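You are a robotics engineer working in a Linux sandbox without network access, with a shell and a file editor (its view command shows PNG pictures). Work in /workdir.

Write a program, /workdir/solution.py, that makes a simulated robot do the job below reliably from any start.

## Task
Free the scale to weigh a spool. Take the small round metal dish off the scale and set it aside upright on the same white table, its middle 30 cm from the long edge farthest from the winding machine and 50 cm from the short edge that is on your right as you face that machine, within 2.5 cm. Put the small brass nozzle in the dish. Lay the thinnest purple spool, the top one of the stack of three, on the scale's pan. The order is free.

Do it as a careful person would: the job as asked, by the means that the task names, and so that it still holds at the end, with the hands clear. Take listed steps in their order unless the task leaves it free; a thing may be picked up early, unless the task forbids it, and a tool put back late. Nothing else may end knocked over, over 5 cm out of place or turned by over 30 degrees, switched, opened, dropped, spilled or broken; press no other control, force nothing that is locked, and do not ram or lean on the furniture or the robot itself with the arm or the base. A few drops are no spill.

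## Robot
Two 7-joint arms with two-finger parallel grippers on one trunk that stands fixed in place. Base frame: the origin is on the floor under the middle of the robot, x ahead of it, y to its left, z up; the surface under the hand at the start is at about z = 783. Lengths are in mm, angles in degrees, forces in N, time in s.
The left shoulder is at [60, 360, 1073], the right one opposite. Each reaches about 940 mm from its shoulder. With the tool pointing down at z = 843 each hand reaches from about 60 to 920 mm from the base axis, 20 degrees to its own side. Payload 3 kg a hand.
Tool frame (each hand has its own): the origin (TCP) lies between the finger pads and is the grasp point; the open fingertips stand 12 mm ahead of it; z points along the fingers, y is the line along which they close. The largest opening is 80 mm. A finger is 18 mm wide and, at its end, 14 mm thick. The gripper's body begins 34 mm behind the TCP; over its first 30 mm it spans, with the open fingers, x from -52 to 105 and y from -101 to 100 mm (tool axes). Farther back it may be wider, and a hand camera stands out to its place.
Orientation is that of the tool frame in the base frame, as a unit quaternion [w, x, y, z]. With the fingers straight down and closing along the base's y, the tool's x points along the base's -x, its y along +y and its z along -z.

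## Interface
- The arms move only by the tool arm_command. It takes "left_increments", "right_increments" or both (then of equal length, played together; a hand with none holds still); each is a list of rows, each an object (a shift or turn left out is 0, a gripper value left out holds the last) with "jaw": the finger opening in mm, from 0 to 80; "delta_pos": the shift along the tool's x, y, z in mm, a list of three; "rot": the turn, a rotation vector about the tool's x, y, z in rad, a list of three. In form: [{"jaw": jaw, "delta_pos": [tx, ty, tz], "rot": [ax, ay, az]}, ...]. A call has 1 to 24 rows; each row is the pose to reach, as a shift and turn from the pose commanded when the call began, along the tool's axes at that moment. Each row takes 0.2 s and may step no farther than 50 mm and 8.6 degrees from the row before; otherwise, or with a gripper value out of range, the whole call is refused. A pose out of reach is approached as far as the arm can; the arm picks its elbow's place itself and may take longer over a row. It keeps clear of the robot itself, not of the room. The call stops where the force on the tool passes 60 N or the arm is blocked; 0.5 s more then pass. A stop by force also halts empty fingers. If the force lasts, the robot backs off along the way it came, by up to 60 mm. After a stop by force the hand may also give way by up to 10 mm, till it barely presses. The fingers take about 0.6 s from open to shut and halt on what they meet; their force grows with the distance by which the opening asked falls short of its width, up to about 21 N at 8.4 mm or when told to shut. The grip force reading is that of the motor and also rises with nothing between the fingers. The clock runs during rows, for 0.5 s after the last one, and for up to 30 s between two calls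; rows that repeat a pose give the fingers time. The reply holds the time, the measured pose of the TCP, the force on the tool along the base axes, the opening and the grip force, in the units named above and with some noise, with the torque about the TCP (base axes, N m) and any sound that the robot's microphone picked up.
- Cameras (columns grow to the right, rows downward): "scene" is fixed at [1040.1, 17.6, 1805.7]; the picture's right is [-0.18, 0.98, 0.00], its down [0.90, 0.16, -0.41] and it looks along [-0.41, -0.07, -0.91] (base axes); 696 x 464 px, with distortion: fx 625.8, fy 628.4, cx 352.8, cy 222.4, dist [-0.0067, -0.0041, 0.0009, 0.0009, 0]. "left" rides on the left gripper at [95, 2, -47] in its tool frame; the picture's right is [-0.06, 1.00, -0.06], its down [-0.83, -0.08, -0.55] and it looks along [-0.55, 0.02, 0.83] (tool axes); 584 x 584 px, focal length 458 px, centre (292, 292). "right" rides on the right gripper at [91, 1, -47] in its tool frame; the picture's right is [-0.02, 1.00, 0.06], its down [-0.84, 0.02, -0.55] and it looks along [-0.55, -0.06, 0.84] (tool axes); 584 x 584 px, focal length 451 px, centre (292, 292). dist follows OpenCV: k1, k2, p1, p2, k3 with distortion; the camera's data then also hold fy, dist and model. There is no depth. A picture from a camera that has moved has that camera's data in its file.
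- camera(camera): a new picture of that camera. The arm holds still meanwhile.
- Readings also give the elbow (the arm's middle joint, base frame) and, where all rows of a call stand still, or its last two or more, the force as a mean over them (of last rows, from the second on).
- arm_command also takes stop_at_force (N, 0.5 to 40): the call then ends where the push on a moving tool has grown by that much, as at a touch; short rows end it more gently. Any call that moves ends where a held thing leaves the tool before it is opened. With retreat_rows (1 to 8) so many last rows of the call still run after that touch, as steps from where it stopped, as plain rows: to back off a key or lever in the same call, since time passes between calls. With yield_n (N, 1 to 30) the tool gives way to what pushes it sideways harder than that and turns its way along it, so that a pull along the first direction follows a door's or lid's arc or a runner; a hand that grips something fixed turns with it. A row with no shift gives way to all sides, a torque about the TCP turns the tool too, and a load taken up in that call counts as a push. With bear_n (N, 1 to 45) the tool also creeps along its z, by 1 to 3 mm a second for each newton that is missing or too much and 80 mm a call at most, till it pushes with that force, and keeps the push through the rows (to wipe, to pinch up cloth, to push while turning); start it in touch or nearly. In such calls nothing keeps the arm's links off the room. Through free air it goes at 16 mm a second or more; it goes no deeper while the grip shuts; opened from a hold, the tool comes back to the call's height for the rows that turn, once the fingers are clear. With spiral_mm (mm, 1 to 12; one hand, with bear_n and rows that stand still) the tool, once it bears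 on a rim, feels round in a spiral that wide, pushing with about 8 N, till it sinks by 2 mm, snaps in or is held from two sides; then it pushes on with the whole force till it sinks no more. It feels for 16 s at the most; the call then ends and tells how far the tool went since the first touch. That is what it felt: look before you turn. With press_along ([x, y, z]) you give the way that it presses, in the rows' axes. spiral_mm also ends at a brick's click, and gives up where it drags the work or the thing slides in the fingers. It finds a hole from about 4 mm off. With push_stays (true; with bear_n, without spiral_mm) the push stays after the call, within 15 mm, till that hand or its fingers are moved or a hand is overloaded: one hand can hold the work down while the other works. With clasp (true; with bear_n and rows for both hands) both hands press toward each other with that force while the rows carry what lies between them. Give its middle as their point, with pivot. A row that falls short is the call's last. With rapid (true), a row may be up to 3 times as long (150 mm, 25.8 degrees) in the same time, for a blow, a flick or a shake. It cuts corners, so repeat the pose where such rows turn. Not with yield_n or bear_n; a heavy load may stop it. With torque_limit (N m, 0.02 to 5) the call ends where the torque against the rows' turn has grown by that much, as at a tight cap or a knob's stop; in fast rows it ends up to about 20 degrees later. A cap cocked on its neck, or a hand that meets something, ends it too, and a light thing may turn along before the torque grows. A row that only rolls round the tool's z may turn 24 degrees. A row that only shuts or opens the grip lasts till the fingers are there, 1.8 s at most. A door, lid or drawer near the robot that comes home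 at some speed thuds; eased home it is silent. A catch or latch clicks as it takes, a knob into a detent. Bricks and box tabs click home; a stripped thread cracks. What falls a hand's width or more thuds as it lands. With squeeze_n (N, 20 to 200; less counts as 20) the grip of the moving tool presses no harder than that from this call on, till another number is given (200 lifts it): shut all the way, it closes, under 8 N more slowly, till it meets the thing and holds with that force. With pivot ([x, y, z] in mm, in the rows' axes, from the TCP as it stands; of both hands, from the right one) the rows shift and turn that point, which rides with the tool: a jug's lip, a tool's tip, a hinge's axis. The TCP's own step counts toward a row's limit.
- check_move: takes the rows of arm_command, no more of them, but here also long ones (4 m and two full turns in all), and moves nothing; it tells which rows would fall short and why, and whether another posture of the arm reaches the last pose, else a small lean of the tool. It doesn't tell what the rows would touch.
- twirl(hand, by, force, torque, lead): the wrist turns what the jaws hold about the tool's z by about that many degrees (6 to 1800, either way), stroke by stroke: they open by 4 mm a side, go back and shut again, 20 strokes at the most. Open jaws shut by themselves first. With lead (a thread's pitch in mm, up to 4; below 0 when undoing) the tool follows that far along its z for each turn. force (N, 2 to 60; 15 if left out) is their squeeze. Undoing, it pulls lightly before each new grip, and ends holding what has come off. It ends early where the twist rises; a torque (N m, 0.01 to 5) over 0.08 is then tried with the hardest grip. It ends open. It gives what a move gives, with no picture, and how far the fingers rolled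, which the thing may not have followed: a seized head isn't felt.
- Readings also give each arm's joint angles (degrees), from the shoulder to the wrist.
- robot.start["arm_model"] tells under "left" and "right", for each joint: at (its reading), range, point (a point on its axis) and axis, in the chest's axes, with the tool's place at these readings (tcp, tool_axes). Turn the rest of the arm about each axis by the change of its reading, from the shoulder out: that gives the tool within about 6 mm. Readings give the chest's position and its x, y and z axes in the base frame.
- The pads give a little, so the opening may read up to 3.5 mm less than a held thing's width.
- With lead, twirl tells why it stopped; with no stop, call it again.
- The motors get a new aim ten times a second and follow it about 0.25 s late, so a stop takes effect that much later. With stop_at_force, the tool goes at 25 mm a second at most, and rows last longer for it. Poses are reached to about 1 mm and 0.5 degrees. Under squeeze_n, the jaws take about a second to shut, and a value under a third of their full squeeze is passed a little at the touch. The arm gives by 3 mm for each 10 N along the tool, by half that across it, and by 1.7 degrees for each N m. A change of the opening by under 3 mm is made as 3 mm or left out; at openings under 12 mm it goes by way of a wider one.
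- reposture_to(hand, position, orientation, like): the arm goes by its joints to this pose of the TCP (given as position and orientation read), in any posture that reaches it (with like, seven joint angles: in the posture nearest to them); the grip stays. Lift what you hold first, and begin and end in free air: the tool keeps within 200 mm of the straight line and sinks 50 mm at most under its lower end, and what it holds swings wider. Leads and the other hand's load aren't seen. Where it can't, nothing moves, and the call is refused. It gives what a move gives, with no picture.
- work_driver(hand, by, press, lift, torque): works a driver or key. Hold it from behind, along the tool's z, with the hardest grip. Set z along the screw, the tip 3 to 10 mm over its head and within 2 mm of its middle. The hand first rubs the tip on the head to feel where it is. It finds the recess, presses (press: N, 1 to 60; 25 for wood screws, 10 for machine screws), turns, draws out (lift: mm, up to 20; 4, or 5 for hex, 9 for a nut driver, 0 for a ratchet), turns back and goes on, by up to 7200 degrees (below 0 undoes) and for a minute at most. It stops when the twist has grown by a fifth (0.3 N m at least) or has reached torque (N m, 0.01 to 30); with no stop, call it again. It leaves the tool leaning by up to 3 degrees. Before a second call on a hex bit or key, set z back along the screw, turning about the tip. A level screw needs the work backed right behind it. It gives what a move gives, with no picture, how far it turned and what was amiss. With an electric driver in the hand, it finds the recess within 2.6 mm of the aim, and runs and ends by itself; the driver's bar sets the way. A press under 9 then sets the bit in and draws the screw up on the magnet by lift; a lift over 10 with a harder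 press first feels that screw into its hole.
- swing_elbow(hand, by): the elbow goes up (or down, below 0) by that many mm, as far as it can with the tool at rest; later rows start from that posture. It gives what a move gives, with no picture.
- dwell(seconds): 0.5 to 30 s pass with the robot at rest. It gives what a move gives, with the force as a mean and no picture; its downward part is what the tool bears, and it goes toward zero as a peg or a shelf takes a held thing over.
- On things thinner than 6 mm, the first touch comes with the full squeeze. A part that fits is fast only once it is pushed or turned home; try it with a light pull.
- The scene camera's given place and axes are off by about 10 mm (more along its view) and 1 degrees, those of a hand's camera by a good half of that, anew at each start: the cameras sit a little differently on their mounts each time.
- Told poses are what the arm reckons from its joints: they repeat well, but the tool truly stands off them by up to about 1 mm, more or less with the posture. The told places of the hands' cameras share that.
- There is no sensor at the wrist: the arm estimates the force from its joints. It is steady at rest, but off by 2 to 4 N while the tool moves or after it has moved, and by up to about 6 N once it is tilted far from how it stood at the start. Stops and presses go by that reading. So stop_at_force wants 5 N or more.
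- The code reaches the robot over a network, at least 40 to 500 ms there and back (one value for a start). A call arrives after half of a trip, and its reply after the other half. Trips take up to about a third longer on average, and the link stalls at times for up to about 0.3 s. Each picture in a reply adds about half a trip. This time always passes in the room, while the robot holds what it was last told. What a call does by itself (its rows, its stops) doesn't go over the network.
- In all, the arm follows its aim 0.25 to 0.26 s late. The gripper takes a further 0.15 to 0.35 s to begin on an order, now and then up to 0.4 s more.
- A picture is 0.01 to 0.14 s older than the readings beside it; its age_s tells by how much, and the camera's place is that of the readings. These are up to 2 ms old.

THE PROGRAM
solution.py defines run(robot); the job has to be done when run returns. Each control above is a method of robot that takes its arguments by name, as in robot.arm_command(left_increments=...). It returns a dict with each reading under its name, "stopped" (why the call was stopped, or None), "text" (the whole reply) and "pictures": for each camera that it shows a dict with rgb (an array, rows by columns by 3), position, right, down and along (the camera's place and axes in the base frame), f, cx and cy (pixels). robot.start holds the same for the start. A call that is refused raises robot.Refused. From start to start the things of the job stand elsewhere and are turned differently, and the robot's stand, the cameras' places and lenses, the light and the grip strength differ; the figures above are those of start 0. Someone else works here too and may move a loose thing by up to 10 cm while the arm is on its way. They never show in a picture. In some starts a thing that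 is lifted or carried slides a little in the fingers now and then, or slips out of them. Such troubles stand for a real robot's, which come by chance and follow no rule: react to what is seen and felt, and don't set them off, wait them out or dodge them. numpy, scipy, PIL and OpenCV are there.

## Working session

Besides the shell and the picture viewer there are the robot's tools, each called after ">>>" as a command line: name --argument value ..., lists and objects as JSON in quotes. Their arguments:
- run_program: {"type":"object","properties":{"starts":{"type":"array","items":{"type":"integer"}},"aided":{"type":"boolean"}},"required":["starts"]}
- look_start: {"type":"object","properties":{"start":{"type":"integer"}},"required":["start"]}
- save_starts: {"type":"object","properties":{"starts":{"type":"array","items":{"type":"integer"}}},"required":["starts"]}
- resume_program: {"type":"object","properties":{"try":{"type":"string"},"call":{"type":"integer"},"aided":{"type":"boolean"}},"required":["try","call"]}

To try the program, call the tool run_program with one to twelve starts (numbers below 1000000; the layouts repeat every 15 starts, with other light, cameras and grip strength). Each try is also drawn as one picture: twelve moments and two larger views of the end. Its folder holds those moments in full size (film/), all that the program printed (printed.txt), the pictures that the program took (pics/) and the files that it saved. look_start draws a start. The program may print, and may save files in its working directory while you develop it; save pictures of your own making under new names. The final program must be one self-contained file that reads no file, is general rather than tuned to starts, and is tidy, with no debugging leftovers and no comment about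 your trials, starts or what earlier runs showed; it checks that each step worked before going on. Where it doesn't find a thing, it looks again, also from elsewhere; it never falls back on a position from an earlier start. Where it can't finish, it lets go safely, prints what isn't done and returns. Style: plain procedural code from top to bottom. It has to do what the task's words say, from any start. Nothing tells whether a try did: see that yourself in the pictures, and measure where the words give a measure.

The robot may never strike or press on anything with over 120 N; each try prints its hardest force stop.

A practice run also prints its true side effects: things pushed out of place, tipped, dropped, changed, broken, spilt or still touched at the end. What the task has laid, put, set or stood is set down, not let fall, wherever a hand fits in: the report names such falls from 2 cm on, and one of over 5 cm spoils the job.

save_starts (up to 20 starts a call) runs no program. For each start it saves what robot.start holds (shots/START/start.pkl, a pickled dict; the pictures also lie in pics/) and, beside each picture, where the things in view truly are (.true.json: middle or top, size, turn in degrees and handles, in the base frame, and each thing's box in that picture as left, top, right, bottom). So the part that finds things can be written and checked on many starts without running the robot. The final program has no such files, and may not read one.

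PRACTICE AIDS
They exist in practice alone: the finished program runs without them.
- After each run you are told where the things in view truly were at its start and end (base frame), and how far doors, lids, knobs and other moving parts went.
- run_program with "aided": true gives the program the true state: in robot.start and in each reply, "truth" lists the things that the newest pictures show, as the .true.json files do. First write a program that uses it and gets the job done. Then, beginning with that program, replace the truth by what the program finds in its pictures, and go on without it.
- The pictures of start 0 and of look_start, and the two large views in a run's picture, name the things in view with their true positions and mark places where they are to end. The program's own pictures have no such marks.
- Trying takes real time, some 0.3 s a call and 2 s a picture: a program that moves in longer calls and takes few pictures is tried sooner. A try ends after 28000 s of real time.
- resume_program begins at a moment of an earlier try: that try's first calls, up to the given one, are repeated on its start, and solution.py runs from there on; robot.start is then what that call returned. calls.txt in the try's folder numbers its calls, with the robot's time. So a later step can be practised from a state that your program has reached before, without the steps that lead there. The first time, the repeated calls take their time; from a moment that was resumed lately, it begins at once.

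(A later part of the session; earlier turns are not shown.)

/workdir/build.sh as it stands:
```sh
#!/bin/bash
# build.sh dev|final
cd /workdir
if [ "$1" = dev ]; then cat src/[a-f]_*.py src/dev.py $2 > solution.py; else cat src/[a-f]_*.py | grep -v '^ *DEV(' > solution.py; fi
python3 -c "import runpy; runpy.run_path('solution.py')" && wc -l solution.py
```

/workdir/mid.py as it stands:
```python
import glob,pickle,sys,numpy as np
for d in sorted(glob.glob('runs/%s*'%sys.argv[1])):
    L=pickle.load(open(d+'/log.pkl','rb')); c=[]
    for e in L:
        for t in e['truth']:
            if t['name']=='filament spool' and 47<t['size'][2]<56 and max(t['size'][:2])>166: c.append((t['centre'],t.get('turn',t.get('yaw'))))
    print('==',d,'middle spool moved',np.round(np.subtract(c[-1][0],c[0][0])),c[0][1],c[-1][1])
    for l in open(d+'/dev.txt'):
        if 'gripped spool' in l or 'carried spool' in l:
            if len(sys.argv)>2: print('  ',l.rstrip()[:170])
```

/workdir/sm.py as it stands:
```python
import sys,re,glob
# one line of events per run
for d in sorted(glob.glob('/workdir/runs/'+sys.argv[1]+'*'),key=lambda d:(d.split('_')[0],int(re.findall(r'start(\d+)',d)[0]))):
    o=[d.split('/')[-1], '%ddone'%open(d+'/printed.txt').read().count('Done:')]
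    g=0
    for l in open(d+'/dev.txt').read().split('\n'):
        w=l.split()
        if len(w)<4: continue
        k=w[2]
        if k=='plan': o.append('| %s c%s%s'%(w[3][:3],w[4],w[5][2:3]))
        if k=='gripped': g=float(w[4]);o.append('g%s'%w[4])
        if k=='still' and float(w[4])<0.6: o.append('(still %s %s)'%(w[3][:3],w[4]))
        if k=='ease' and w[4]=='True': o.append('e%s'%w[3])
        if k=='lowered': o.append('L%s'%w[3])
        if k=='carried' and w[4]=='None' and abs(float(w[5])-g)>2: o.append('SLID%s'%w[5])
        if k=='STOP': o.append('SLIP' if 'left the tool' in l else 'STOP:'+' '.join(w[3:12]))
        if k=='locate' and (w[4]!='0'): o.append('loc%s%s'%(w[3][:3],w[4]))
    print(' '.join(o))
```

```bash
cd /workdir && python3 sm.py 024; python3 mid.py 024 v | cut -c1-110
```

```text
024_start0 3done | dis c0.0l g3.6 L-0.5 | spo c0.03l g56.8 STOP:TESTSLIDE 3 e26.2 e23.2 e21.4 L29.3 | noz c1.28r g30.7 e10.1 e10.0 L5.0
024_start1 3done | dis c0.34l g4.2 e5.5 L0.4 | spo c0.0l g54.5 STOP:TESTSLIDE 5 e24.0 e23.2 L31.2 | noz c4.3r g30.8 e6.4 L1.3
024_start2 3done | dis c0.5r (still dis 0.12) locdis1 | dis c2.46l g4.4 e6.0 L0.9 | spo c1.9l g57.8 STOP:TESTSLIDE 4 SLIP | spo c0.85l g54.8 L-1.8 | noz c0.99r g31.2 e6.1 L1.1
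024_start4 3done | dis c3.51l g4.8 e6.7 L1.7 | spo c1.12l g55.5 STOP:TESTSLIDE 3 e5.1 L0.1 | noz c1.55r g31.0 e5.8 L0.8
024_start6 3done | dis c0.64l g4.2 L-1.4 | spo c0.09l g55.7 STOP:TESTSLIDE 3 e17.2 e17.1 L25.1 | noz c2.23r g30.6 e6.6 L1.6
024_start8 3done | dis c0.0l (still dis 0.02) locdis1 | dis c0.08l g3.5 e4.1 L-0.9 | spo c0.0l g54.8 STOP:TESTSLIDE 5 e15.2 e15.1 L23.1 | noz c2.83r g31.1 e5.7 L0.7
024_start10 3done | dis c0.89l g4.1 L0.5 | spo c0.56l g57.7 STOP:TESTSLIDE 3 e9.8 e9.7 L17.6 | noz c4.41r g30.7 e5.8 L0.8
024_start1014 3done | dis c0.63l g3.8 L-1.2 | spo c0.84l g56.3 STOP:TESTSLIDE 3 e13.9 e13.9 L21.9 | noz c0.91r (still noz 0.0) locnoz1 | noz c1.19r g31.4 SLIP | noz c2.25r g31.0 SLIP | noz c1.73r g30.7 e5.8 L0.7
== runs/024_start0 middle spool moved [0. 0. 0.] -84.0 -84.0
    23   104 gripped spool 56.8 20.7
    23   105 carried spool None 56.8 [532.1 156.2 943.3] [0.4, 0.7, -7.6]
    23   107 carried spool None 56.8 [584.5 167.2 943.5] [0.2, -0.5, -7.1]
    23   109 carried spool None 56.8 [616.4 173.2 946. ] [2.6, 0.3, 1.1] SLID
    23   110 carried spool None 56.8 [647.6 181.1 960.1] [-1.3, 1.1, -5.9]
    23   111 carried spool None 56.8 [683.5 187.7 962.9] [-1.2, 0.7, -5.8]
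    23   113 carried spool None 56.8 [719.2 195.8 961.1] [-0.1, 0.3, -7.0]
    23   114 carried spool None 56.8 [755.4 204.3 933.6] [-0.1, -0.4, -6.2]
    23   116 carried spool None 56.8 [829.2 219.2 933.1] [-2.2, 0.6, -5.9]
== runs/024_start1 middle spool moved [0. 0. 0.] -130.0 -130.0
    23   118 gripped spool 54.5 65.6
    23   120 carried spool None 54.5 [528.  121.9 930.4] [-2.3, -1.5, -6.6]
    23   122 carried spool None 54.5 [570.9 132.  931.7] [-2.1, -1.8, -5.8]
    23   123 carried spool None 54.5 [601.6 138.9 930.5] [-2.8, -1.9, -4.8]
    23   124 carried spool None 54.5 [640.1 145.6 931.1] [-3.3, 0.2, -6.9]
    23   126 carried spool None 55.7 [670.6 153.3 931.4] [-3.1, -0.4, -7.2] SLID
    23   128 carried spool None 55.7 [707.7 161.  951. ] [-1.5, -2.4, -6.5] SLID
    23   130 carried spool None 55.6 [742.8 169.1 926.7] [-2.2, -1.1, -2.3] SLID
    23   132 carried spool None 55.4 [816.9 184.9 923.6] [-4.3, -2.5, 0.6] SLID
== runs/024_start10 middle spool moved [1. 0. 0.] -165.0 -165.0
    23    97 gripped spool 57.7 48.4
    23    99 carried spool None 57.4 [587.3  84.5 939.3] [0.5, 0.8, -7.4]
    23   100 carried spool None 57.4 [600.8  87.3 940.5] [1.1, -0.9, -7.5]
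    23   102 carried spool None 55.7 [637.6  95.7 941.3] [0.6, 0.0, -1.6] SLID
    23   103 carried spool None 55.7 [668.7 103.1 957.8] [1.6, 0.2, -6.6] SLID
    23   105 carried spool None 55.7 [705.1 112.1 958.1] [0.9, -0.3, -7.1] SLID
    23   106 carried spool None 55.7 [736.8 119.5 959.2] [1.1, 0.1, -6.8] SLID
    23   107 carried spool None 55.7 [772.7 127.4 954.7] [1.6, -0.1, -7.3] SLID
    23   109 carried spool None 55.7 [847.4 144.9 934.9] [0.3, -1.8, -6.4] SLID
== runs/024_start1014 middle spool moved [2. 0. 0.] -129.0 -128.0
    23   110 gripped spool 56.3 23.6
    23   112 carried spool None 56.3 [562.1  38.9 926.9] [0.3, 1.0, -5.4]
    23   113 carried spool None 56.3 [589.8  46.1 928.1] [-0.7, 0.9, -6.3]
    23   116 carried spool None 55.0 [627.3  53.7 930.2] [0.0, 0.2, 2.5] SLID
    23   117 carried spool None 55.0 [664.2  63.3 944.3] [-1.9, 0.1, -6.0] SLID
    23   118 carried spool None 55.0 [695.4  70.6 946.4] [-2.0, 0.1, -6.3] SLID
    23   120 carried spool None 55.0 [731.7  78.8 946.9] [0.2, 0.3, -5.8] SLID
    23   121 carried spool None 55.0 [767.   86.5 923.1] [-0.3, -0.3, -6.3] SLID
    23   124 carried spool None 55.0 [840.2 104.3 921.7] [-2.4, 1.7, -6.4] SLID
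== runs/024_start2 middle spool moved [-2. -1.  0.] -143.0 -143.0
    28   126 gripped spool 57.8 28.7
    28   128 carried spool None 57.8 [563.8  63.3 948.2] [-0.3, -1.1, -6.2]
    28   129 carried spool None 57.8 [584.4  65.8 948. ] [-0.3, 0.1, -6.4]
    28   130 carried spool None 57.8 [622.3  69.9 949. ] [1.5, -0.5, -5.4]
    28   132 carried spool None 58.4 [655.5  73.3 951.7] [1.6, -0.6, 4.5] SLID
    28   133 carried spool stopped in row 4 (left hand): the held thing left the tool;  0.0 [678.5  77.3 964. 
    31   160 gripped spool 54.8 28.7
    31   161 carried spool None 54.8 [724.7  86.  939.7] [2.5, -0.4, -9.3]
    31   162 carried spool None 54.8 [748.3  89.9 934.6] [1.4, -0.1, -6.6]
    31   164 carried spool None 54.8 [784.6  93.4 928.6] [1.7, -0.1, -4.8]
    31   165 carried spool None 54.8 [858.7 103.9 918.5] [2.7, -0.8, -6.6]
== runs/024_start4 middle spool moved [0. 0. 0.] 64.0 64.0
    23   103 gripped spool 55.5 35.1
    23   105 carried spool None 55.5 [561.8  21.8 943.5] [-2.8, 0.7, -5.0]
    23   106 carried spool None 55.5 [581.9  25.1 945. ] [-1.5, -0.1, -4.9]
    23   108 carried spool None 55.5 [619.3  31.4 944.1] [-3.8, 0.8, -4.0]
    23   109 carried spool None 55.5 [650.4  37.5 945. ] [-3.7, 0.4, -3.8]
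    23   110 carried spool None 55.5 [686.9  44.3 943.8] [-3.0, 0.4, -3.3] SLID
    23   112 carried spool None 55.5 [719.1  50.5 963.2] [-2.3, 1.5, -4.3]
    23   113 carried spool None 55.5 [756.3  56.7 953.2] [-1.5, 1.5, -3.5]
    23   116 carried spool None 55.5 [830.8  71.3 941.2] [-2.4, -0.6, -4.9]
== runs/024_start6 middle spool moved [ 1. -1.  0.] -179.0 -179.0
    23   109 gripped spool 55.7 52.9
    23   110 carried spool None 55.7 [548.7 132.  932.2] [0.6, -2.3, -5.3]
    23   112 carried spool None 55.7 [583.8 141.6 932.9] [0.4, -0.9, -5.8]
    23   114 carried spool None 54.1 [620.9 151.  935.2] [-1.6, -0.5, 1.3] SLID
    23   116 carried spool None 54.1 [651.9 159.3 950.8] [-0.4, -0.8, -5.8] SLID
    23   117 carried spool None 54.1 [687.6 169.  952.9] [-0.8, -0.6, -6.5] SLID
    23   118 carried spool None 54.1 [722.7 178.  953. ] [0.3, -1.4, -5.8] SLID
    23   120 carried spool None 54.1 [755.6 185.6 922.4] [-0.6, -1.7, -5.3] SLID
    23   122 carried spool None 54.1 [828.6 205.9 923. ] [-0.7, 0.1, -6.7] SLID
== runs/024_start8 middle spool moved [-2. -1.  0.] 102.0 103.0
    28   122 gripped spool 54.8 22.6
    28   124 carried spool None 54.8 [524.  191.7 930.7] [1.6, 1.6, -8.5]
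    28   125 carried spool None 54.8 [536.4 195.9 931.8] [0.4, -0.2, -7.0]
    28   126 carried spool None 54.8 [566.2 205.7 931.3] [-1.4, 0.4, -6.3]
    28   127 carried spool None 54.8 [602.9 217.4 930.6] [-0.2, 0.7, -6.8]
    28   129 carried spool None 55.1 [633.  226.2 931.7] [-1.9, 0.9, -4.5]
    28   130 carried spool None 55.1 [667.9 237.2 931.1] [-1.1, 0.1, -6.7]
    28   131 carried spool None 55.1 [703.6 248.1 930.2] [-0.9, -0.5, -5.8]
    28   133 carried spool None 54.8 [775.8 270.6 908.1] [-1.9, -0.1, 2.3] SLID
```

```bash
cd /workdir && ./build.sh final && awk 'length>100' solution.py; grep -n "DEV\|pickle\|open(" solution.py; python3 - <<'E'
import ast,re
t=open('/workdir/solution.py').read(); tree=ast.parse(t)
names=[n.name for n in tree.body if isinstance(n,ast.FunctionDef)]+[x.id for n in tree.body if isinstance(n,ast.Assign) for x in ast.walk(n.targets[0]) if isinstance(x,ast.Name)]
print('unused:',[n for n in names if len(re.findall(r'\b'+n+r'\b',t))<2])
E
sed -n '/^# How each thing is handled/,/^MOST_TRIES/p;/^def finger_gap/,/^def lower/p' solution.py
```

```text
1241 solution.py
unused: []
# How each thing is handled: the fingers' opening before the grip, their gap in a good grip, how
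# high the thing passes over others, and how far short of its goal the hand pauses to feel it.
OPENING = {"dish": 22, "spool": 80, "nozzle": 46}
HELD_GAP = {"dish": (1.5, 9), "spool": (48, 66), "nozzle": (23, 37)}
CARRY_MARGIN = {"dish": 14, "spool": 20, "nozzle": 10}
CARRY_PAUSES = {"dish": (75,), "spool": (250, 215, 180, 145, 110, 75), "nozzle": (75,)}
APPROACH = 44.0        # the last picture before a grip is taken this far short of it
LOW_THINGS = 20.0      # the height allowed for pens, rags and papers anywhere on the table
TIP_CLEARANCE = 2.0    # the fingertips' least height over the table
SLIDE_DROP = 20.0      # how much lower a thing may hang once it has slid in the fingers
SLIDE_GAP = 1.0        # a change of the fingers' gap by more than this tells of a slide
EMPTY_GAP = 1.5        # fingers closer than this hold nothing
PAD_GIVE = 3.7         # opening by this much frees a thing, and still fits inside the dish
TOUCH_FORCE, LEAST_SPOOL_WEIGHT = 8.0, 3.5
MOST_TRIES, MOST_ROUNDS = 6, 4
def finger_gap(s, hand):
    return s["reading"][hand + "_finger_gap"]


def holds(s, hand):
    """Whether the fingers still have something between them."""
    return finger_gap(s, hand) > EMPTY_GAP and "left the tool" not in str(s["reading"]["stopped"])


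def has_slid(s, hand, name):
    """Whether the grip has changed since it closed, or the lifted spool rests on something."""
    rests = name == "spool" and -s["reading"][hand + "_ft_force"][2] < LEAST_SPOOL_WEIGHT
    return rests or abs(finger_gap(s, hand) - s["grip"]) > SLIDE_GAP


def withdraw(s, hand, opening):
    """Open the fingers that far and draw them back along their length."""
    set_jaw(s, hand, opening)
    s["holding"] = False
    here, now = tool_pose(s, hand)
    follow(s, hand, [here - 55 * now[:, 2]], [now], 7)


def grasp(s, hand, name, place, axes):
    """Close in on a thing, seeing on the way that it is still there, and grip it."""
    along = axes[:, 2]
    if not travel(s, hand, place - 70 * along, axes, OPENING[name]):
        return False
    if not (ease(s, hand, place - APPROACH * along, axes, 4) and still_there(s, hand, name)
            and ease(s, hand, place, axes, 4)):
        follow(s, hand, [place - 70 * along], [axes], 12)
        return False
    set_jaw(s, hand, 0)
    s["grip"], s["slid"] = finger_gap(s, hand), False
    s["holding"] = HELD_GAP[name][0] <= s["grip"] <= HELD_GAP[name][1]
    if not s["holding"]:
        withdraw(s, hand, OPENING[name])
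    return s["holding"]


def underside(s, name):
    """Points round the lowest part of a thing, from its centre."""
    radius, height = SIZES[name]
    if name == "nozzle":
        return circle(radius + 10, level(s) - s[name]["centre"][2], 8)[:, :3]
    rings = np.vstack([circle(radius, -height, 16), circle(radius / 2, -height, 16)])
    return rings[:, :3] @ s[name]["axes"].T


def carry(s, hand, name, load, place, axes):
    """Lift the held thing and carry it low to above a pose. Returns whether it got there.

    A thing that is felt to have slid hangs lower, so the rest of its way is taken higher.
    """
    solids = obstacles(s, name) + [solid((0, 0), level(s) + LOW_THINGS, 5000)]
    length = flat_distance(tool_pose(s, hand)[0], place)
    for short in (np.inf, *[pause for pause in CARRY_PAUSES[name] if pause < length - 10], 0):
        sunk = [0, 0, SLIDE_DROP * s["slid"], 0]
        places, turns = route(s, hand, place, axes, solids, load + sunk, CARRY_MARGIN[name])
        count = max(np.sum(flat_distance(places, place) >= short), 1)
        stopped = follow(s, hand, places[:count], turns[:count], 16 if count > 1 else 6)
        if stopped or not holds(s, hand):
            return False
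        s["slid"] = s["slid"] or has_slid(s, hand, name)
    return True


def lower(s, hand, place):
```

>>> run_program --starts '[2001,2002,2003,2004,2005,2006,2007,2008,2009,2010,2011,2012]' --aided false

```text
start 2001: the program ran to its end; ended at 228 s after 106 calls; force stops 0; side effects: none; picture: runs/025_start2001/film.png
truly, at the start (base frame, mm): sample pan middle [916.0, 178.0, 879.0], turned -177.0 degrees; weighing table top top [713.0, 39.0, 773.0], turned -91.0 degrees; brass nozzle middle [819.0, -393.0, 790.0], turned -73.0 degrees; filament spool middle [603.0, 117.0, 909.0], turned -63.0 degrees; counting scale pan top [882.0, 189.0, 861.0], turned -11.0 degrees; filament spool middle [602.0, 113.0, 864.0], turned -179.0 degrees; filament spool middle [612.0, 118.0, 806.0], turned -109.0 degrees; cleaning rag middle [568.0, -166.0, 774.0], its own corners [[481.0, -66.0, 774.0], [509.0, -281.0, 774.0], [649.0, -266.0, 774.0], [620.0, -51.0, 774.0]], 100% lying open; filament spool middle [662.0, -456.0, 806.0], turned -91.0 degrees; counting scale middle [875.0, 154.0, 817.0], turned -11.0 degrees; work order middle [614.0, 445.0, 773.0], its own corners [[500.0, 506.0, 773.0], [519.0, 359.0, 773.0], [727.0, 385.0, 773.0], [709.0, 532.0, 774.0]], 100% lying open; marker pen middle [820.0, -187.0, 782.0], turned -62.0 degrees
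truly, at the end (base frame, mm): sample pan middle [708.0, -108.0, 791.0], turned -164.0 degrees; weighing table top top [713.0, 39.0, 773.0], turned -91.0 degrees; brass nozzle middle [705.0, -108.0, 794.0], turned -73.0 degrees; filament spool middle [884.0, 186.0, 881.0], turned -64.0 degrees; counting scale pan top [882.0, 189.0, 861.0], turned -11.0 degrees; filament spool middle [662.0, -456.0, 806.0], turned -91.0 degrees; work order middle [614.0, 445.0, 773.0], its own corners [[500.0, 506.0, 773.0], [519.0, 359.0, 773.0], [727.0, 385.0, 773.0], [709.0, 532.0, 774.0]], 100% lying open
truly, parts that move: counting scale tare key slides from 0 (shut) to 2 (open) mm: -0 at the start, -0 to -0 on the way, -0 at the end
Done: the dish set aside at its spot on the table
Done: the top spool laid on the scale's pan
Done: the nozzle put in the dish

start 2002: the program ran to its end; ended at 242 s after 117 calls; force stops 0; side effects: none; picture: runs/025_start2002/film.png
truly, at the start (base frame, mm): sample pan middle [901.0, 170.0, 878.0], turned -117.0 degrees; weighing table top top [649.0, 57.0, 772.0], turned -90.0 degrees; brass nozzle middle [861.0, -216.0, 789.0], turned -132.0 degrees; filament spool middle [567.0, 121.0, 908.0], turned -40.0 degrees; counting scale pan top [843.0, 189.0, 860.0], turned -16.0 degrees; filament spool middle [565.0, 120.0, 863.0], turned 80.0 degrees; cleaning rag middle [508.0, -151.0, 773.0], its own corners [[419.0, -52.0, 773.0], [452.0, -267.0, 773.0], [591.0, -249.0, 773.0], [558.0, -34.0, 773.0]], 100% lying open; marker pen middle [765.0, -142.0, 781.0], turned -63.0 degrees; filament spool middle [567.0, 126.0, 805.0], turned -93.0 degrees; filament spool middle [608.0, -439.0, 805.0], turned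 -90.0 degrees
truly, at the end (base frame, mm): sample pan middle [647.0, -89.0, 790.0], turned -117.0 degrees; weighing table top top [649.0, 57.0, 772.0], turned -90.0 degrees; brass nozzle middle [652.0, -90.0, 793.0], turned -132.0 degrees; filament spool middle [843.0, 187.0, 880.0], turned -41.0 degrees; counting scale pan top [843.0, 189.0, 860.0], turned -16.0 degrees; work order middle [541.0, 462.0, 772.0], its own corners [[426.0, 519.0, 772.0], [448.0, 373.0, 772.0], [656.0, 404.0, 772.0], [634.0, 550.0, 773.0]], 100% lying open; filament spool middle [608.0, -439.0, 805.0], turned -90.0 degrees
truly, parts that move: counting scale tare key slides from 0 (shut) to 2 (open) mm: -0 at the start, -0 to -0 on the way, -0 at the end; line fifteen winder length dial turns from 0 (shut) to 100 (open) degrees: 100 at the start, 100 to 100 on the way, 100 at the end; line fifteen winder clamp lever turns from 0 (shut) to 70 (open) degrees: 0 at the start, 0 to 0 on the way, 0 at the end
Done: the dish set aside at its spot on the table
Done: the top spool laid on the scale's pan
Done: the nozzle put in the dish

start 2003: the program ran to its end; ended at 179 s after 107 calls; force stops 0; side effects: none; picture: runs/025_start2003/film.png
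truly, at the start (base frame, mm): sample pan middle [772.0, 222.0, 880.0], turned 23.0 degrees; weighing table top top [666.0, 75.0, 775.0], turned -85.0 degrees; brass nozzle middle [872.0, -212.0, 792.0], turned -71.0 degrees; filament spool middle [552.0, 145.0, 911.0], turned -14.0 degrees; counting scale pan top [802.0, 223.0, 863.0], turned 5.0 degrees; filament spool middle [551.0, 153.0, 866.0], turned 102.0 degrees; filament spool middle [550.0, 138.0, 808.0], turned -89.0 degrees; counting scale middle [806.0, 188.0, 819.0], turned 5.0 degrees; work order middle [526.0, 469.0, 775.0], its own corners [[407.0, 518.0, 775.0], [440.0, 373.0, 775.0], [645.0, 421.0, 775.0], [612.0, 565.0, 776.0]], 100% lying open; cleaning rag middle [542.0, -144.0, 775.0], its own corners [[445.0, -53.0, 775.0], [494.0, -264.0, 775.0], [632.0, -235.0, 775.0], [582.0, -24.0, 775.0]], 100% lying open
truly, at the end (base frame, mm): sample pan middle [676.0, -71.0, 792.0], turned 21.0 degrees; weighing table top top [666.0, 75.0, 775.0], turned -85.0 degrees; brass nozzle middle [680.0, -69.0, 795.0], turned -70.0 degrees; filament spool middle [803.0, 223.0, 883.0], turned -13.0 degrees; counting scale pan top [802.0, 223.0, 863.0], turned 5.0 degrees; work order middle [526.0, 469.0, 775.0], its own corners [[407.0, 518.0, 775.0], [440.0, 373.0, 775.0], [645.0, 421.0, 775.0], [612.0, 565.0, 776.0]], 100% lying open; filament spool middle [664.0, -423.0, 808.0], turned -85.0 degrees
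truly, parts that move: counting scale tare key slides from 0 (shut) to 2 (open) mm: -0 at the start, -0 to -0 on the way, -0 at the end
Done: the dish set aside at its spot on the table
Done: the top spool laid on the scale's pan
Done: the nozzle put in the dish

start 2004: the program ran to its end; ended at 193 s after 105 calls; force stops 0; side effects: none; picture: runs/025_start2004/film.png
truly, at the start (base frame, mm): sample pan middle [839.0, 43.0, 879.0], turned 13.0 degrees; weighing table top top [646.0, -71.0, 773.0], turned -93.0 degrees; brass nozzle middle [769.0, -388.0, 790.0], turned -120.0 degrees; filament spool middle [589.0, -8.0, 909.0], turned 127.0 degrees; counting scale pan top [868.0, 56.0, 861.0], turned -13.0 degrees; filament spool middle [588.0, -4.0, 864.0], turned -129.0 degrees; filament spool middle [587.0, 2.0, 806.0], turned -98.0 degrees; work order middle [565.0, 340.0, 774.0], its own corners [[455.0, 405.0, 774.0], [466.0, 258.0, 774.0], [676.0, 274.0, 774.0], [664.0, 422.0, 775.0]], 100% lying open; cleaning rag middle [491.0, -269.0, 774.0], its own corners [[409.0, -165.0, 774.0], [426.0, -381.0, 774.0], [566.0, -373.0, 774.0], [548.0, -156.0, 774.0]], 100% lying open; filament spool middle [571.0, -563.0, 806.0], turned -93.0 degrees
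truly, at the end (base frame, mm): sample pan middle [634.0, -213.0, 791.0], turned 13.0 degrees; brass nozzle middle [632.0, -215.0, 794.0], turned -120.0 degrees; filament spool middle [869.0, 60.0, 881.0], turned 130.0 degrees; counting scale pan top [868.0, 56.0, 861.0], turned -13.0 degrees; filament spool middle [571.0, -563.0, 806.0], turned -93.0 degrees
truly, parts that move: counting scale tare key slides from 0 (shut) to 2 (open) mm: -0 at the start, -0 to -0 on the way, -0 at the end; line fifteen winder clamp lever turns from 0 (shut) to 70 (open) degrees: 0 at the start, 0 to 0 on the way, 0 at the end; line fifteen winder length dial turns from 0 (shut) to 100 (open) degrees: 100 at the start, 100 to 100 on the way, 100 at the end
Done: the dish set aside at its spot on the table
Done: the top spool laid on the scale's pan
Done: the nozzle put in the dish

start 2005: the program ran to its end; ended at 263 s after 137 calls; force stops 0; side effects: none; picture: runs/025_start2005/film.png
truly, at the start (base frame, mm): sample pan middle [833.0, 139.0, 891.0], turned 2.0 degrees; weighing table top top [709.0, -33.0, 786.0], turned -94.0 degrees; brass nozzle middle [905.0, -278.0, 802.0], turned -131.0 degrees; filament spool middle [614.0, 36.0, 921.0], turned 98.0 degrees; counting scale pan top [875.0, 96.0, 873.0], turned -14.0 degrees; filament spool middle [610.0, 36.0, 876.0], turned -165.0 degrees; filament spool middle [618.0, 40.0, 818.0], turned -108.0 degrees; cleaning rag middle [553.0, -231.0, 786.0], its own corners [[472.0, -126.0, 786.0], [489.0, -342.0, 786.0], [629.0, -334.0, 786.0], [611.0, -118.0, 786.0]], 100% lying open; work order middle [630.0, 378.0, 786.0], its own corners [[520.0, 444.0, 786.0], [531.0, 296.0,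 786.0], [740.0, 312.0, 786.0], [729.0, 460.0, 787.0]], 100% lying open; filament spool middle [633.0, -525.0, 818.0], turned -94.0 degrees
truly, at the end (base frame, mm): sample pan middle [696.0, -178.0, 803.0], turned -29.0 degrees; weighing table top top [709.0, -33.0, 786.0], turned -94.0 degrees; brass nozzle middle [693.0, -175.0, 806.0], turned -107.0 degrees; filament spool middle [873.0, 97.0, 893.0], turned 97.0 degrees; counting scale pan top [875.0, 96.0, 873.0], turned -14.0 degrees; filament spool middle [633.0, -525.0, 818.0], turned -94.0 degrees; work order middle [630.0, 378.0, 786.0], its own corners [[520.0, 444.0, 786.0], [531.0, 296.0, 786.0], [740.0, 312.0, 786.0], [729.0, 460.0, 787.0]], 100% lying open
truly, parts that move: counting scale tare key slides from 0 (shut) to 2 (open) mm: -0 at the start, -0 to -0 on the way, -0 at the end; line fifteen winder clamp lever turns from 0 (shut) to 70 (open) degrees: 0 at the start, 0 to 0 on the way, 0 at the end; line fifteen winder spindle turns from 0 (shut) to 360 (open) degrees: 0 at the start, 0 to 0 on the way, 0 at the end
Done: the dish set aside at its spot on the table
Done: the top spool laid on the scale's pan
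Done: the nozzle put in the dish

start 2006: the program ran to its end; ended at 218 s after 119 calls; force stops 0; side effects: none; picture: runs/025_start2006/film.png
truly, at the start (base frame, mm): sample pan middle [843.0, -16.0, 890.0], turned 17.0 degrees; weighing table top top [624.0, -88.0, 784.0], turned -95.0 degrees; brass nozzle middle [788.0, -576.0, 801.0], turned 46.0 degrees; filament spool middle [550.0, -12.0, 920.0], turned -174.0 degrees; counting scale pan top [836.0, 38.0, 872.0], turned -18.0 degrees; filament spool middle [553.0, -11.0, 875.0], turned -27.0 degrees; filament spool middle [547.0, -13.0, 817.0], turned -110.0 degrees; cleaning rag middle [463.0, -281.0, 785.0], its own corners [[384.0, -174.0, 785.0], [395.0, -391.0, 785.0], [535.0, -387.0, 785.0], [524.0, -170.0, 785.0]], 100% lying open
truly, at the end (base frame, mm): sample pan middle [606.0, -231.0, 802.0], turned 36.0 degrees; weighing table top top [624.0, -88.0, 784.0], turned -95.0 degrees; brass nozzle middle [604.0, -231.0, 805.0], turned 47.0 degrees; filament spool middle [839.0, 47.0, 892.0], turned -161.0 degrees; counting scale pan top [836.0, 38.0, 872.0], turned -18.0 degrees; filament spool middle [533.0, -578.0, 817.0], turned -95.0 degrees; work order middle [558.0, 325.0, 785.0], its own corners [[449.0, 394.0, 785.0], [456.0, 246.0, 785.0], [666.0, 256.0, 785.0], [659.0, 403.0, 786.0]], 100% lying open; cleaning rag middle [463.0, -281.0, 785.0], its own corners [[384.0, -174.0, 785.0], [395.0, -391.0, 785.0], [535.0, -387.0, 785.0], [524.0, -170.0, 785.0]], 100% lying open
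truly, parts that move: counting scale tare key slides from 0 (shut) to 2 (open) mm: -0 at the start, -0 to -0 on the way, -0 at the end; line fifteen winder clamp lever turns from 0 (shut) to 70 (open) degrees: 0 at the start, 0 to 0 on the way, 0 at the end; line fifteen winder spindle turns from 0 (shut) to 360 (open) degrees: 0 at the start, 0 to 0 on the way, 0 at the end
Done: the dish set aside at its spot on the table
Done: the top spool laid on the scale's pan
Done: the nozzle put in the dish

start 2007: the program ran to its end; ended at 223 s after 118 calls; force stops 0; side effects: none; picture: runs/025_start2007/film.png
truly, at the start (base frame, mm): sample pan middle [928.0, 160.0, 877.0], turned 169.0 degrees; weighing table top top [663.0, 11.0, 772.0], turned -90.0 degrees; brass nozzle middle [833.0, -259.0, 789.0], turned 106.0 degrees; filament spool middle [582.0, 92.0, 908.0], turned -54.0 degrees; counting scale pan top [867.0, 162.0, 860.0], turned -7.0 degrees; filament spool middle [582.0, 95.0, 863.0], turned -167.0 degrees; cleaning rag middle [521.0, -197.0, 772.0], its own corners [[432.0, -98.0, 772.0], [464.0, -313.0, 772.0], [604.0, -295.0, 772.0], [571.0, -80.0, 772.0]], 100% lying open; filament spool middle [576.0, 88.0, 805.0], turned -86.0 degrees
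truly, at the end (base frame, mm): sample pan middle [656.0, -134.0, 789.0], turned 168.0 degrees; weighing table top top [663.0, 11.0, 772.0], turned -90.0 degrees; brass nozzle middle [660.0, -134.0, 792.0], turned 107.0 degrees; filament spool middle [868.0, 159.0, 880.0], turned -55.0 degrees; counting scale pan top [867.0, 162.0, 860.0], turned -7.0 degrees; filament spool middle [621.0, -485.0, 805.0], turned -90.0 degrees; work order middle [555.0, 416.0, 772.0], its own corners [[441.0, 474.0, 772.0], [462.0, 327.0, 772.0], [670.0, 358.0, 772.0], [649.0, 504.0, 773.0]], 100% lying open
truly, parts that move: counting scale tare key slides from 0 (shut) to 2 (open) mm: -0 at the start, -0 to -0 on the way, -0 at the end; line fifteen winder clamp lever turns from 0 (shut) to 70 (open) degrees: 0 at the start, 0 to 0 on the way, 0 at the end; line fifteen winder emergency stop knob slides from 0 (shut) to 14 (open) mm: 0 at the start, 0 to 0 on the way, 0 at the end; line fifteen winder reset button slides from 0 (shut) to 4 (open) mm: -0 at the start, -0 to -0 on the way, -0 at the end; line fifteen winder spindle turns from 0 (shut) to 360 (open) degrees: 0 at the start, 0 to 0 on the way, 0 at the end
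Done: the dish set aside at its spot on the table
Done: the top spool laid on the scale's pan
Done: the nozzle put in the dish

start 2008: the program ran to its end; ended at 201 s after 108 calls; force stops 0; side effects: none; picture: runs/025_start2008/film.png
truly, at the start (base frame, mm): sample pan middle [809.0, 240.0, 895.0], turned 104.0 degrees; weighing table top top [662.0, 95.0, 789.0], turned -84.0 degrees; brass nozzle middle [827.0, -268.0, 806.0], turned 147.0 degrees; filament spool middle [582.0, 160.0, 925.0], turned -88.0 degrees; counting scale pan top [844.0, 262.0, 877.0], turned -3.0 degrees; filament spool middle [582.0, 161.0, 880.0], turned -100.0 degrees; filament spool middle [581.0, 173.0, 822.0], turned -78.0 degrees; cleaning rag middle [543.0, -126.0, 790.0], its own corners [[444.0, -37.0, 790.0], [498.0, -247.0, 790.0], [635.0, -215.0, 790.0], [581.0, -5.0, 790.0]], 100% lying open; work order middle [514.0, 487.0, 790.0], its own corners [[394.0, 532.0, 790.0], [430.0, 389.0, 790.0], [634.0, 441.0, 790.0], [597.0, 584.0, 791.0]], 100% lying open; filament spool middle [671.0, -403.0, 822.0], turned -84.0 degrees; counting scale middle [842.0, 226.0, 833.0], turned -3.0 degrees
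truly, at the end (base frame, mm): sample pan middle [672.0, -45.0, 807.0], turned 106.0 degrees; weighing table top top [662.0, 95.0, 789.0], turned -84.0 degrees; brass nozzle middle [673.0, -47.0, 810.0], turned 147.0 degrees; filament spool middle [849.0, 265.0, 897.0], turned -77.0 degrees; counting scale pan top [844.0, 262.0, 877.0], turned -3.0 degrees; work order middle [514.0, 487.0, 790.0], its own corners [[394.0, 532.0, 790.0], [430.0, 389.0, 790.0], [634.0, 441.0, 790.0], [597.0, 584.0, 791.0]], 100% lying open; filament spool middle [671.0, -403.0, 822.0], turned -84.0 degrees
truly, parts that move: counting scale tare key slides from 0 (shut) to 2 (open) mm: -0 at the start, -0 to -0 on the way, -0 at the end; line fifteen winder clamp lever turns from 0 (shut) to 70 (open) degrees: 0 at the start, 0 to 0 on the way, 0 at the end
Done: the dish set aside at its spot on the table
Done: the top spool laid on the scale's pan
Done: the nozzle put in the dish

start 2009: the program ran to its end; ended at 234 s after 106 calls; force stops 0; side effects: none; picture: runs/025_start2009/film.png
truly, at the start (base frame, mm): sample pan middle [875.0, 75.0, 896.0], turned 46.0 degrees; weighing table top top [678.0, -1.0, 790.0], turned -92.0 degrees; brass nozzle middle [850.0, -437.0, 807.0], turned 20.0 degrees; filament spool middle [588.0, 65.0, 926.0], turned 57.0 degrees; counting scale pan top [882.0, 124.0, 878.0], turned -14.0 degrees; filament spool middle [593.0, 67.0, 881.0], turned 174.0 degrees; filament spool middle [604.0, 71.0, 823.0], turned -84.0 degrees; cleaning rag middle [528.0, -203.0, 791.0], its own corners [[443.0, -100.0, 791.0], [467.0, -316.0, 791.0], [607.0, -304.0, 791.0], [583.0, -88.0, 791.0]], 100% lying open
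truly, at the end (base frame, mm): sample pan middle [665.0, -146.0, 807.0], turned 110.0 degrees; weighing table top top [678.0, -1.0, 790.0], turned -92.0 degrees; brass nozzle middle [667.0, -142.0, 811.0], turned 21.0 degrees; filament spool middle [885.0, 128.0, 898.0], turned 59.0 degrees; counting scale pan top [882.0, 124.0, 878.0], turned -14.0 degrees; filament spool middle [616.0, -495.0, 823.0], turned -92.0 degrees; work order middle [587.0, 408.0, 790.0], its own corners [[475.0, 470.0, 790.0], [490.0, 323.0, 790.0], [699.0, 345.0, 790.0], [683.0, 492.0, 791.0]], 100% lying open
truly, parts that move: line fifteen winder clamp lever turns from 0 (shut) to 70 (open) degrees: 0 at the start, 0 to 0 on the way, 0 at the end; counting scale tare key slides from 0 (shut) to 2 (open) mm: -0 at the start, -0 to -0 on the way, -0 at the end
Done: the dish set aside at its spot on the table
Done: the top spool laid on the scale's pan
Done: the nozzle put in the dish

start 2010: the program ran to its end; ended at 188 s after 106 calls; force stops 0; side effects: none; picture: runs/025_start2010/film.png
truly, at the start (base frame, mm): sample pan middle [811.0, 167.0, 889.0], turned 130.0 degrees; weighing table top top [672.0, 60.0, 783.0], turned -88.0 degrees; brass nozzle middle [869.0, -293.0, 800.0], turned 30.0 degrees; filament spool middle [585.0, 140.0, 919.0], turned -22.0 degrees; counting scale pan top [880.0, 203.0, 871.0], turned -13.0 degrees; filament spool middle [585.0, 144.0, 874.0], turned -84.0 degrees; cleaning rag middle [535.0, -152.0, 784.0], its own corners [[444.0, -55.0, 784.0], [481.0, -269.0, 784.0], [620.0, -248.0, 784.0], [583.0, -34.0, 784.0]], 100% lying open; filament spool middle [590.0, 141.0, 816.0], turned -97.0 degrees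; filament spool middle [642.0, -438.0, 816.0], turned -88.0 degrees; work order middle [554.0, 461.0, 783.0], its own corners [[438.0, 516.0, 783.0], [463.0, 371.0, 783.0], [670.0, 406.0, 783.0], [645.0, 552.0, 784.0]], 100% lying open; counting scale middle [872.0, 168.0, 827.0], turned -13.0 degrees
truly, at the end (base frame, mm): sample pan middle [670.0, -85.0, 801.0], turned 129.0 degrees; weighing table top top [672.0, 60.0, 783.0], turned -88.0 degrees; brass nozzle middle [675.0, -85.0, 804.0], turned 31.0 degrees; filament spool middle [881.0, 203.0, 891.0], turned -22.0 degrees; counting scale pan top [880.0, 203.0, 871.0], turned -13.0 degrees; work order middle [554.0, 461.0, 783.0], its own corners [[438.0, 516.0, 783.0], [463.0, 371.0, 783.0], [670.0, 406.0, 783.0], [645.0, 552.0, 784.0]], 100% lying open; filament spool middle [642.0, -438.0, 816.0], turned -88.0 degrees
truly, parts that move: counting scale tare key slides from 0 (shut) to 2 (open) mm: -0 at the start, -0 to -0 on the way, -0 at the end; line fifteen winder clamp lever turns from 0 (shut) to 70 (open) degrees: 0 at the start, 0 to 0 on the way, 0 at the end; line fifteen winder reset button slides from 0 (shut) to 4 (open) mm: -0 at the start, -0 to -0 on the way, -0 at the end; line fifteen winder spindle turns from 0 (shut) to 360 (open) degrees: 0 at the start, 0 to 0 on the way, 0 at the end
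Done: the dish set aside at its spot on the table
Done: the top spool laid on the scale's pan
Done: the nozzle put in the dish

start 2011: the program ran to its end; ended at 193 s after 108 calls; force stops 0; side effects: none; picture: runs/025_start2011/film.png
truly, at the start (base frame, mm): sample pan middle [911.0, 211.0, 880.0], turned 109.0 degrees; weighing table top top [657.0, 18.0, 775.0], turned -91.0 degrees; brass nozzle middle [696.0, -343.0, 792.0], turned -146.0 degrees; filament spool middle [575.0, 95.0, 911.0], turned -4.0 degrees; counting scale pan top [863.0, 158.0, 863.0], turned -11.0 degrees; cleaning rag middle [512.0, -188.0, 775.0], its own corners [[424.0, -87.0, 776.0], [453.0, -303.0, 776.0], [592.0, -287.0, 776.0], [564.0, -72.0, 776.0]], 100% lying open; filament spool middle [606.0, -477.0, 808.0], turned -91.0 degrees; filament spool middle [573.0, 89.0, 866.0], turned -130.0 degrees; marker pen middle [873.0, -188.0, 784.0], turned 3.0 degrees
truly, at the end (base frame, mm): sample pan middle [652.0, -125.0, 792.0], turned 144.0 degrees; weighing table top top [657.0, 18.0, 775.0], turned -91.0 degrees; brass nozzle middle [647.0, -126.0, 795.0], turned -146.0 degrees; filament spool middle [861.0, 157.0, 883.0], turned -5.0 degrees; counting scale pan top [863.0, 158.0, 863.0], turned -11.0 degrees; filament spool middle [606.0, -477.0, 808.0], turned -91.0 degrees; work order middle [556.0, 424.0, 775.0], its own corners [[442.0, 484.0, 775.0], [461.0, 337.0, 775.0], [669.0, 364.0, 775.0], [650.0, 511.0, 776.0]], 100% lying open
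truly, parts that move: counting scale tare key slides from 0 (shut) to 2 (open) mm: -0 at the start, -0 to -0 on the way, -0 at the end
Done: the dish set aside at its spot on the table
Done: the top spool laid on the scale's pan
Done: the nozzle put in the dish

start 2012: the program ran to its end; ended at 215 s after 107 calls; force stops 0; side effects: none; picture: runs/025_start2012/film.png
truly, at the start (base frame, mm): sample pan middle [804.0, 18.0, 894.0], turned -118.0 degrees; weighing table top top [648.0, -73.0, 789.0], turned -97.0 degrees; brass nozzle middle [780.0, -360.0, 806.0], turned -34.0 degrees; filament spool middle [592.0, 14.0, 925.0], turned -77.0 degrees; counting scale pan top [873.0, 49.0, 877.0], turned -21.0 degrees; filament spool middle [589.0, 14.0, 880.0], turned -143.0 degrees; cleaning rag middle [482.0, -261.0, 789.0], its own corners [[406.0, -152.0, 790.0], [411.0, -369.0, 790.0], [551.0, -369.0, 790.0], [546.0, -152.0, 790.0]], 100% lying open; work order middle [592.0, 342.0, 789.0], its own corners [[485.0, 414.0, 789.0], [488.0, 266.0, 789.0], [698.0, 270.0, 789.0], [695.0, 418.0, 790.0]], 100% lying open; filament spool middle [583.0, 12.0, 822.0], turned -87.0 degrees; marker pen middle [817.0, -269.0, 798.0], turned -69.0 degrees; filament spool middle [544.0, -560.0, 822.0], turned -97.0 degrees
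truly, at the end (base frame, mm): sample pan middle [627.0, -213.0, 806.0], turned -117.0 degrees; weighing table top top [648.0, -73.0, 789.0], turned -97.0 degrees; brass nozzle middle [627.0, -216.0, 809.0], turned -35.0 degrees; filament spool middle [872.0, 49.0, 897.0], turned -77.0 degrees; counting scale pan top [873.0, 49.0, 877.0], turned -21.0 degrees; filament spool middle [544.0, -560.0, 822.0], turned -97.0 degrees; work order middle [592.0, 342.0, 789.0], its own corners [[485.0, 414.0, 789.0], [488.0, 266.0, 789.0], [698.0, 270.0, 789.0], [695.0, 418.0, 790.0]], 100% lying open
truly, parts that move: counting scale tare key slides from 0 (shut) to 2 (open) mm: -0 at the start, -0 to -0 on the way, -0 at the end; line fifteen winder clamp lever turns from 0 (shut) to 70 (open) degrees: 0 at the start, 0 to 0 on the way, 0 at the end
Done: the dish set aside at its spot on the table
Done: the top spool laid on the scale's pan
Done: the nozzle put in the dish
```

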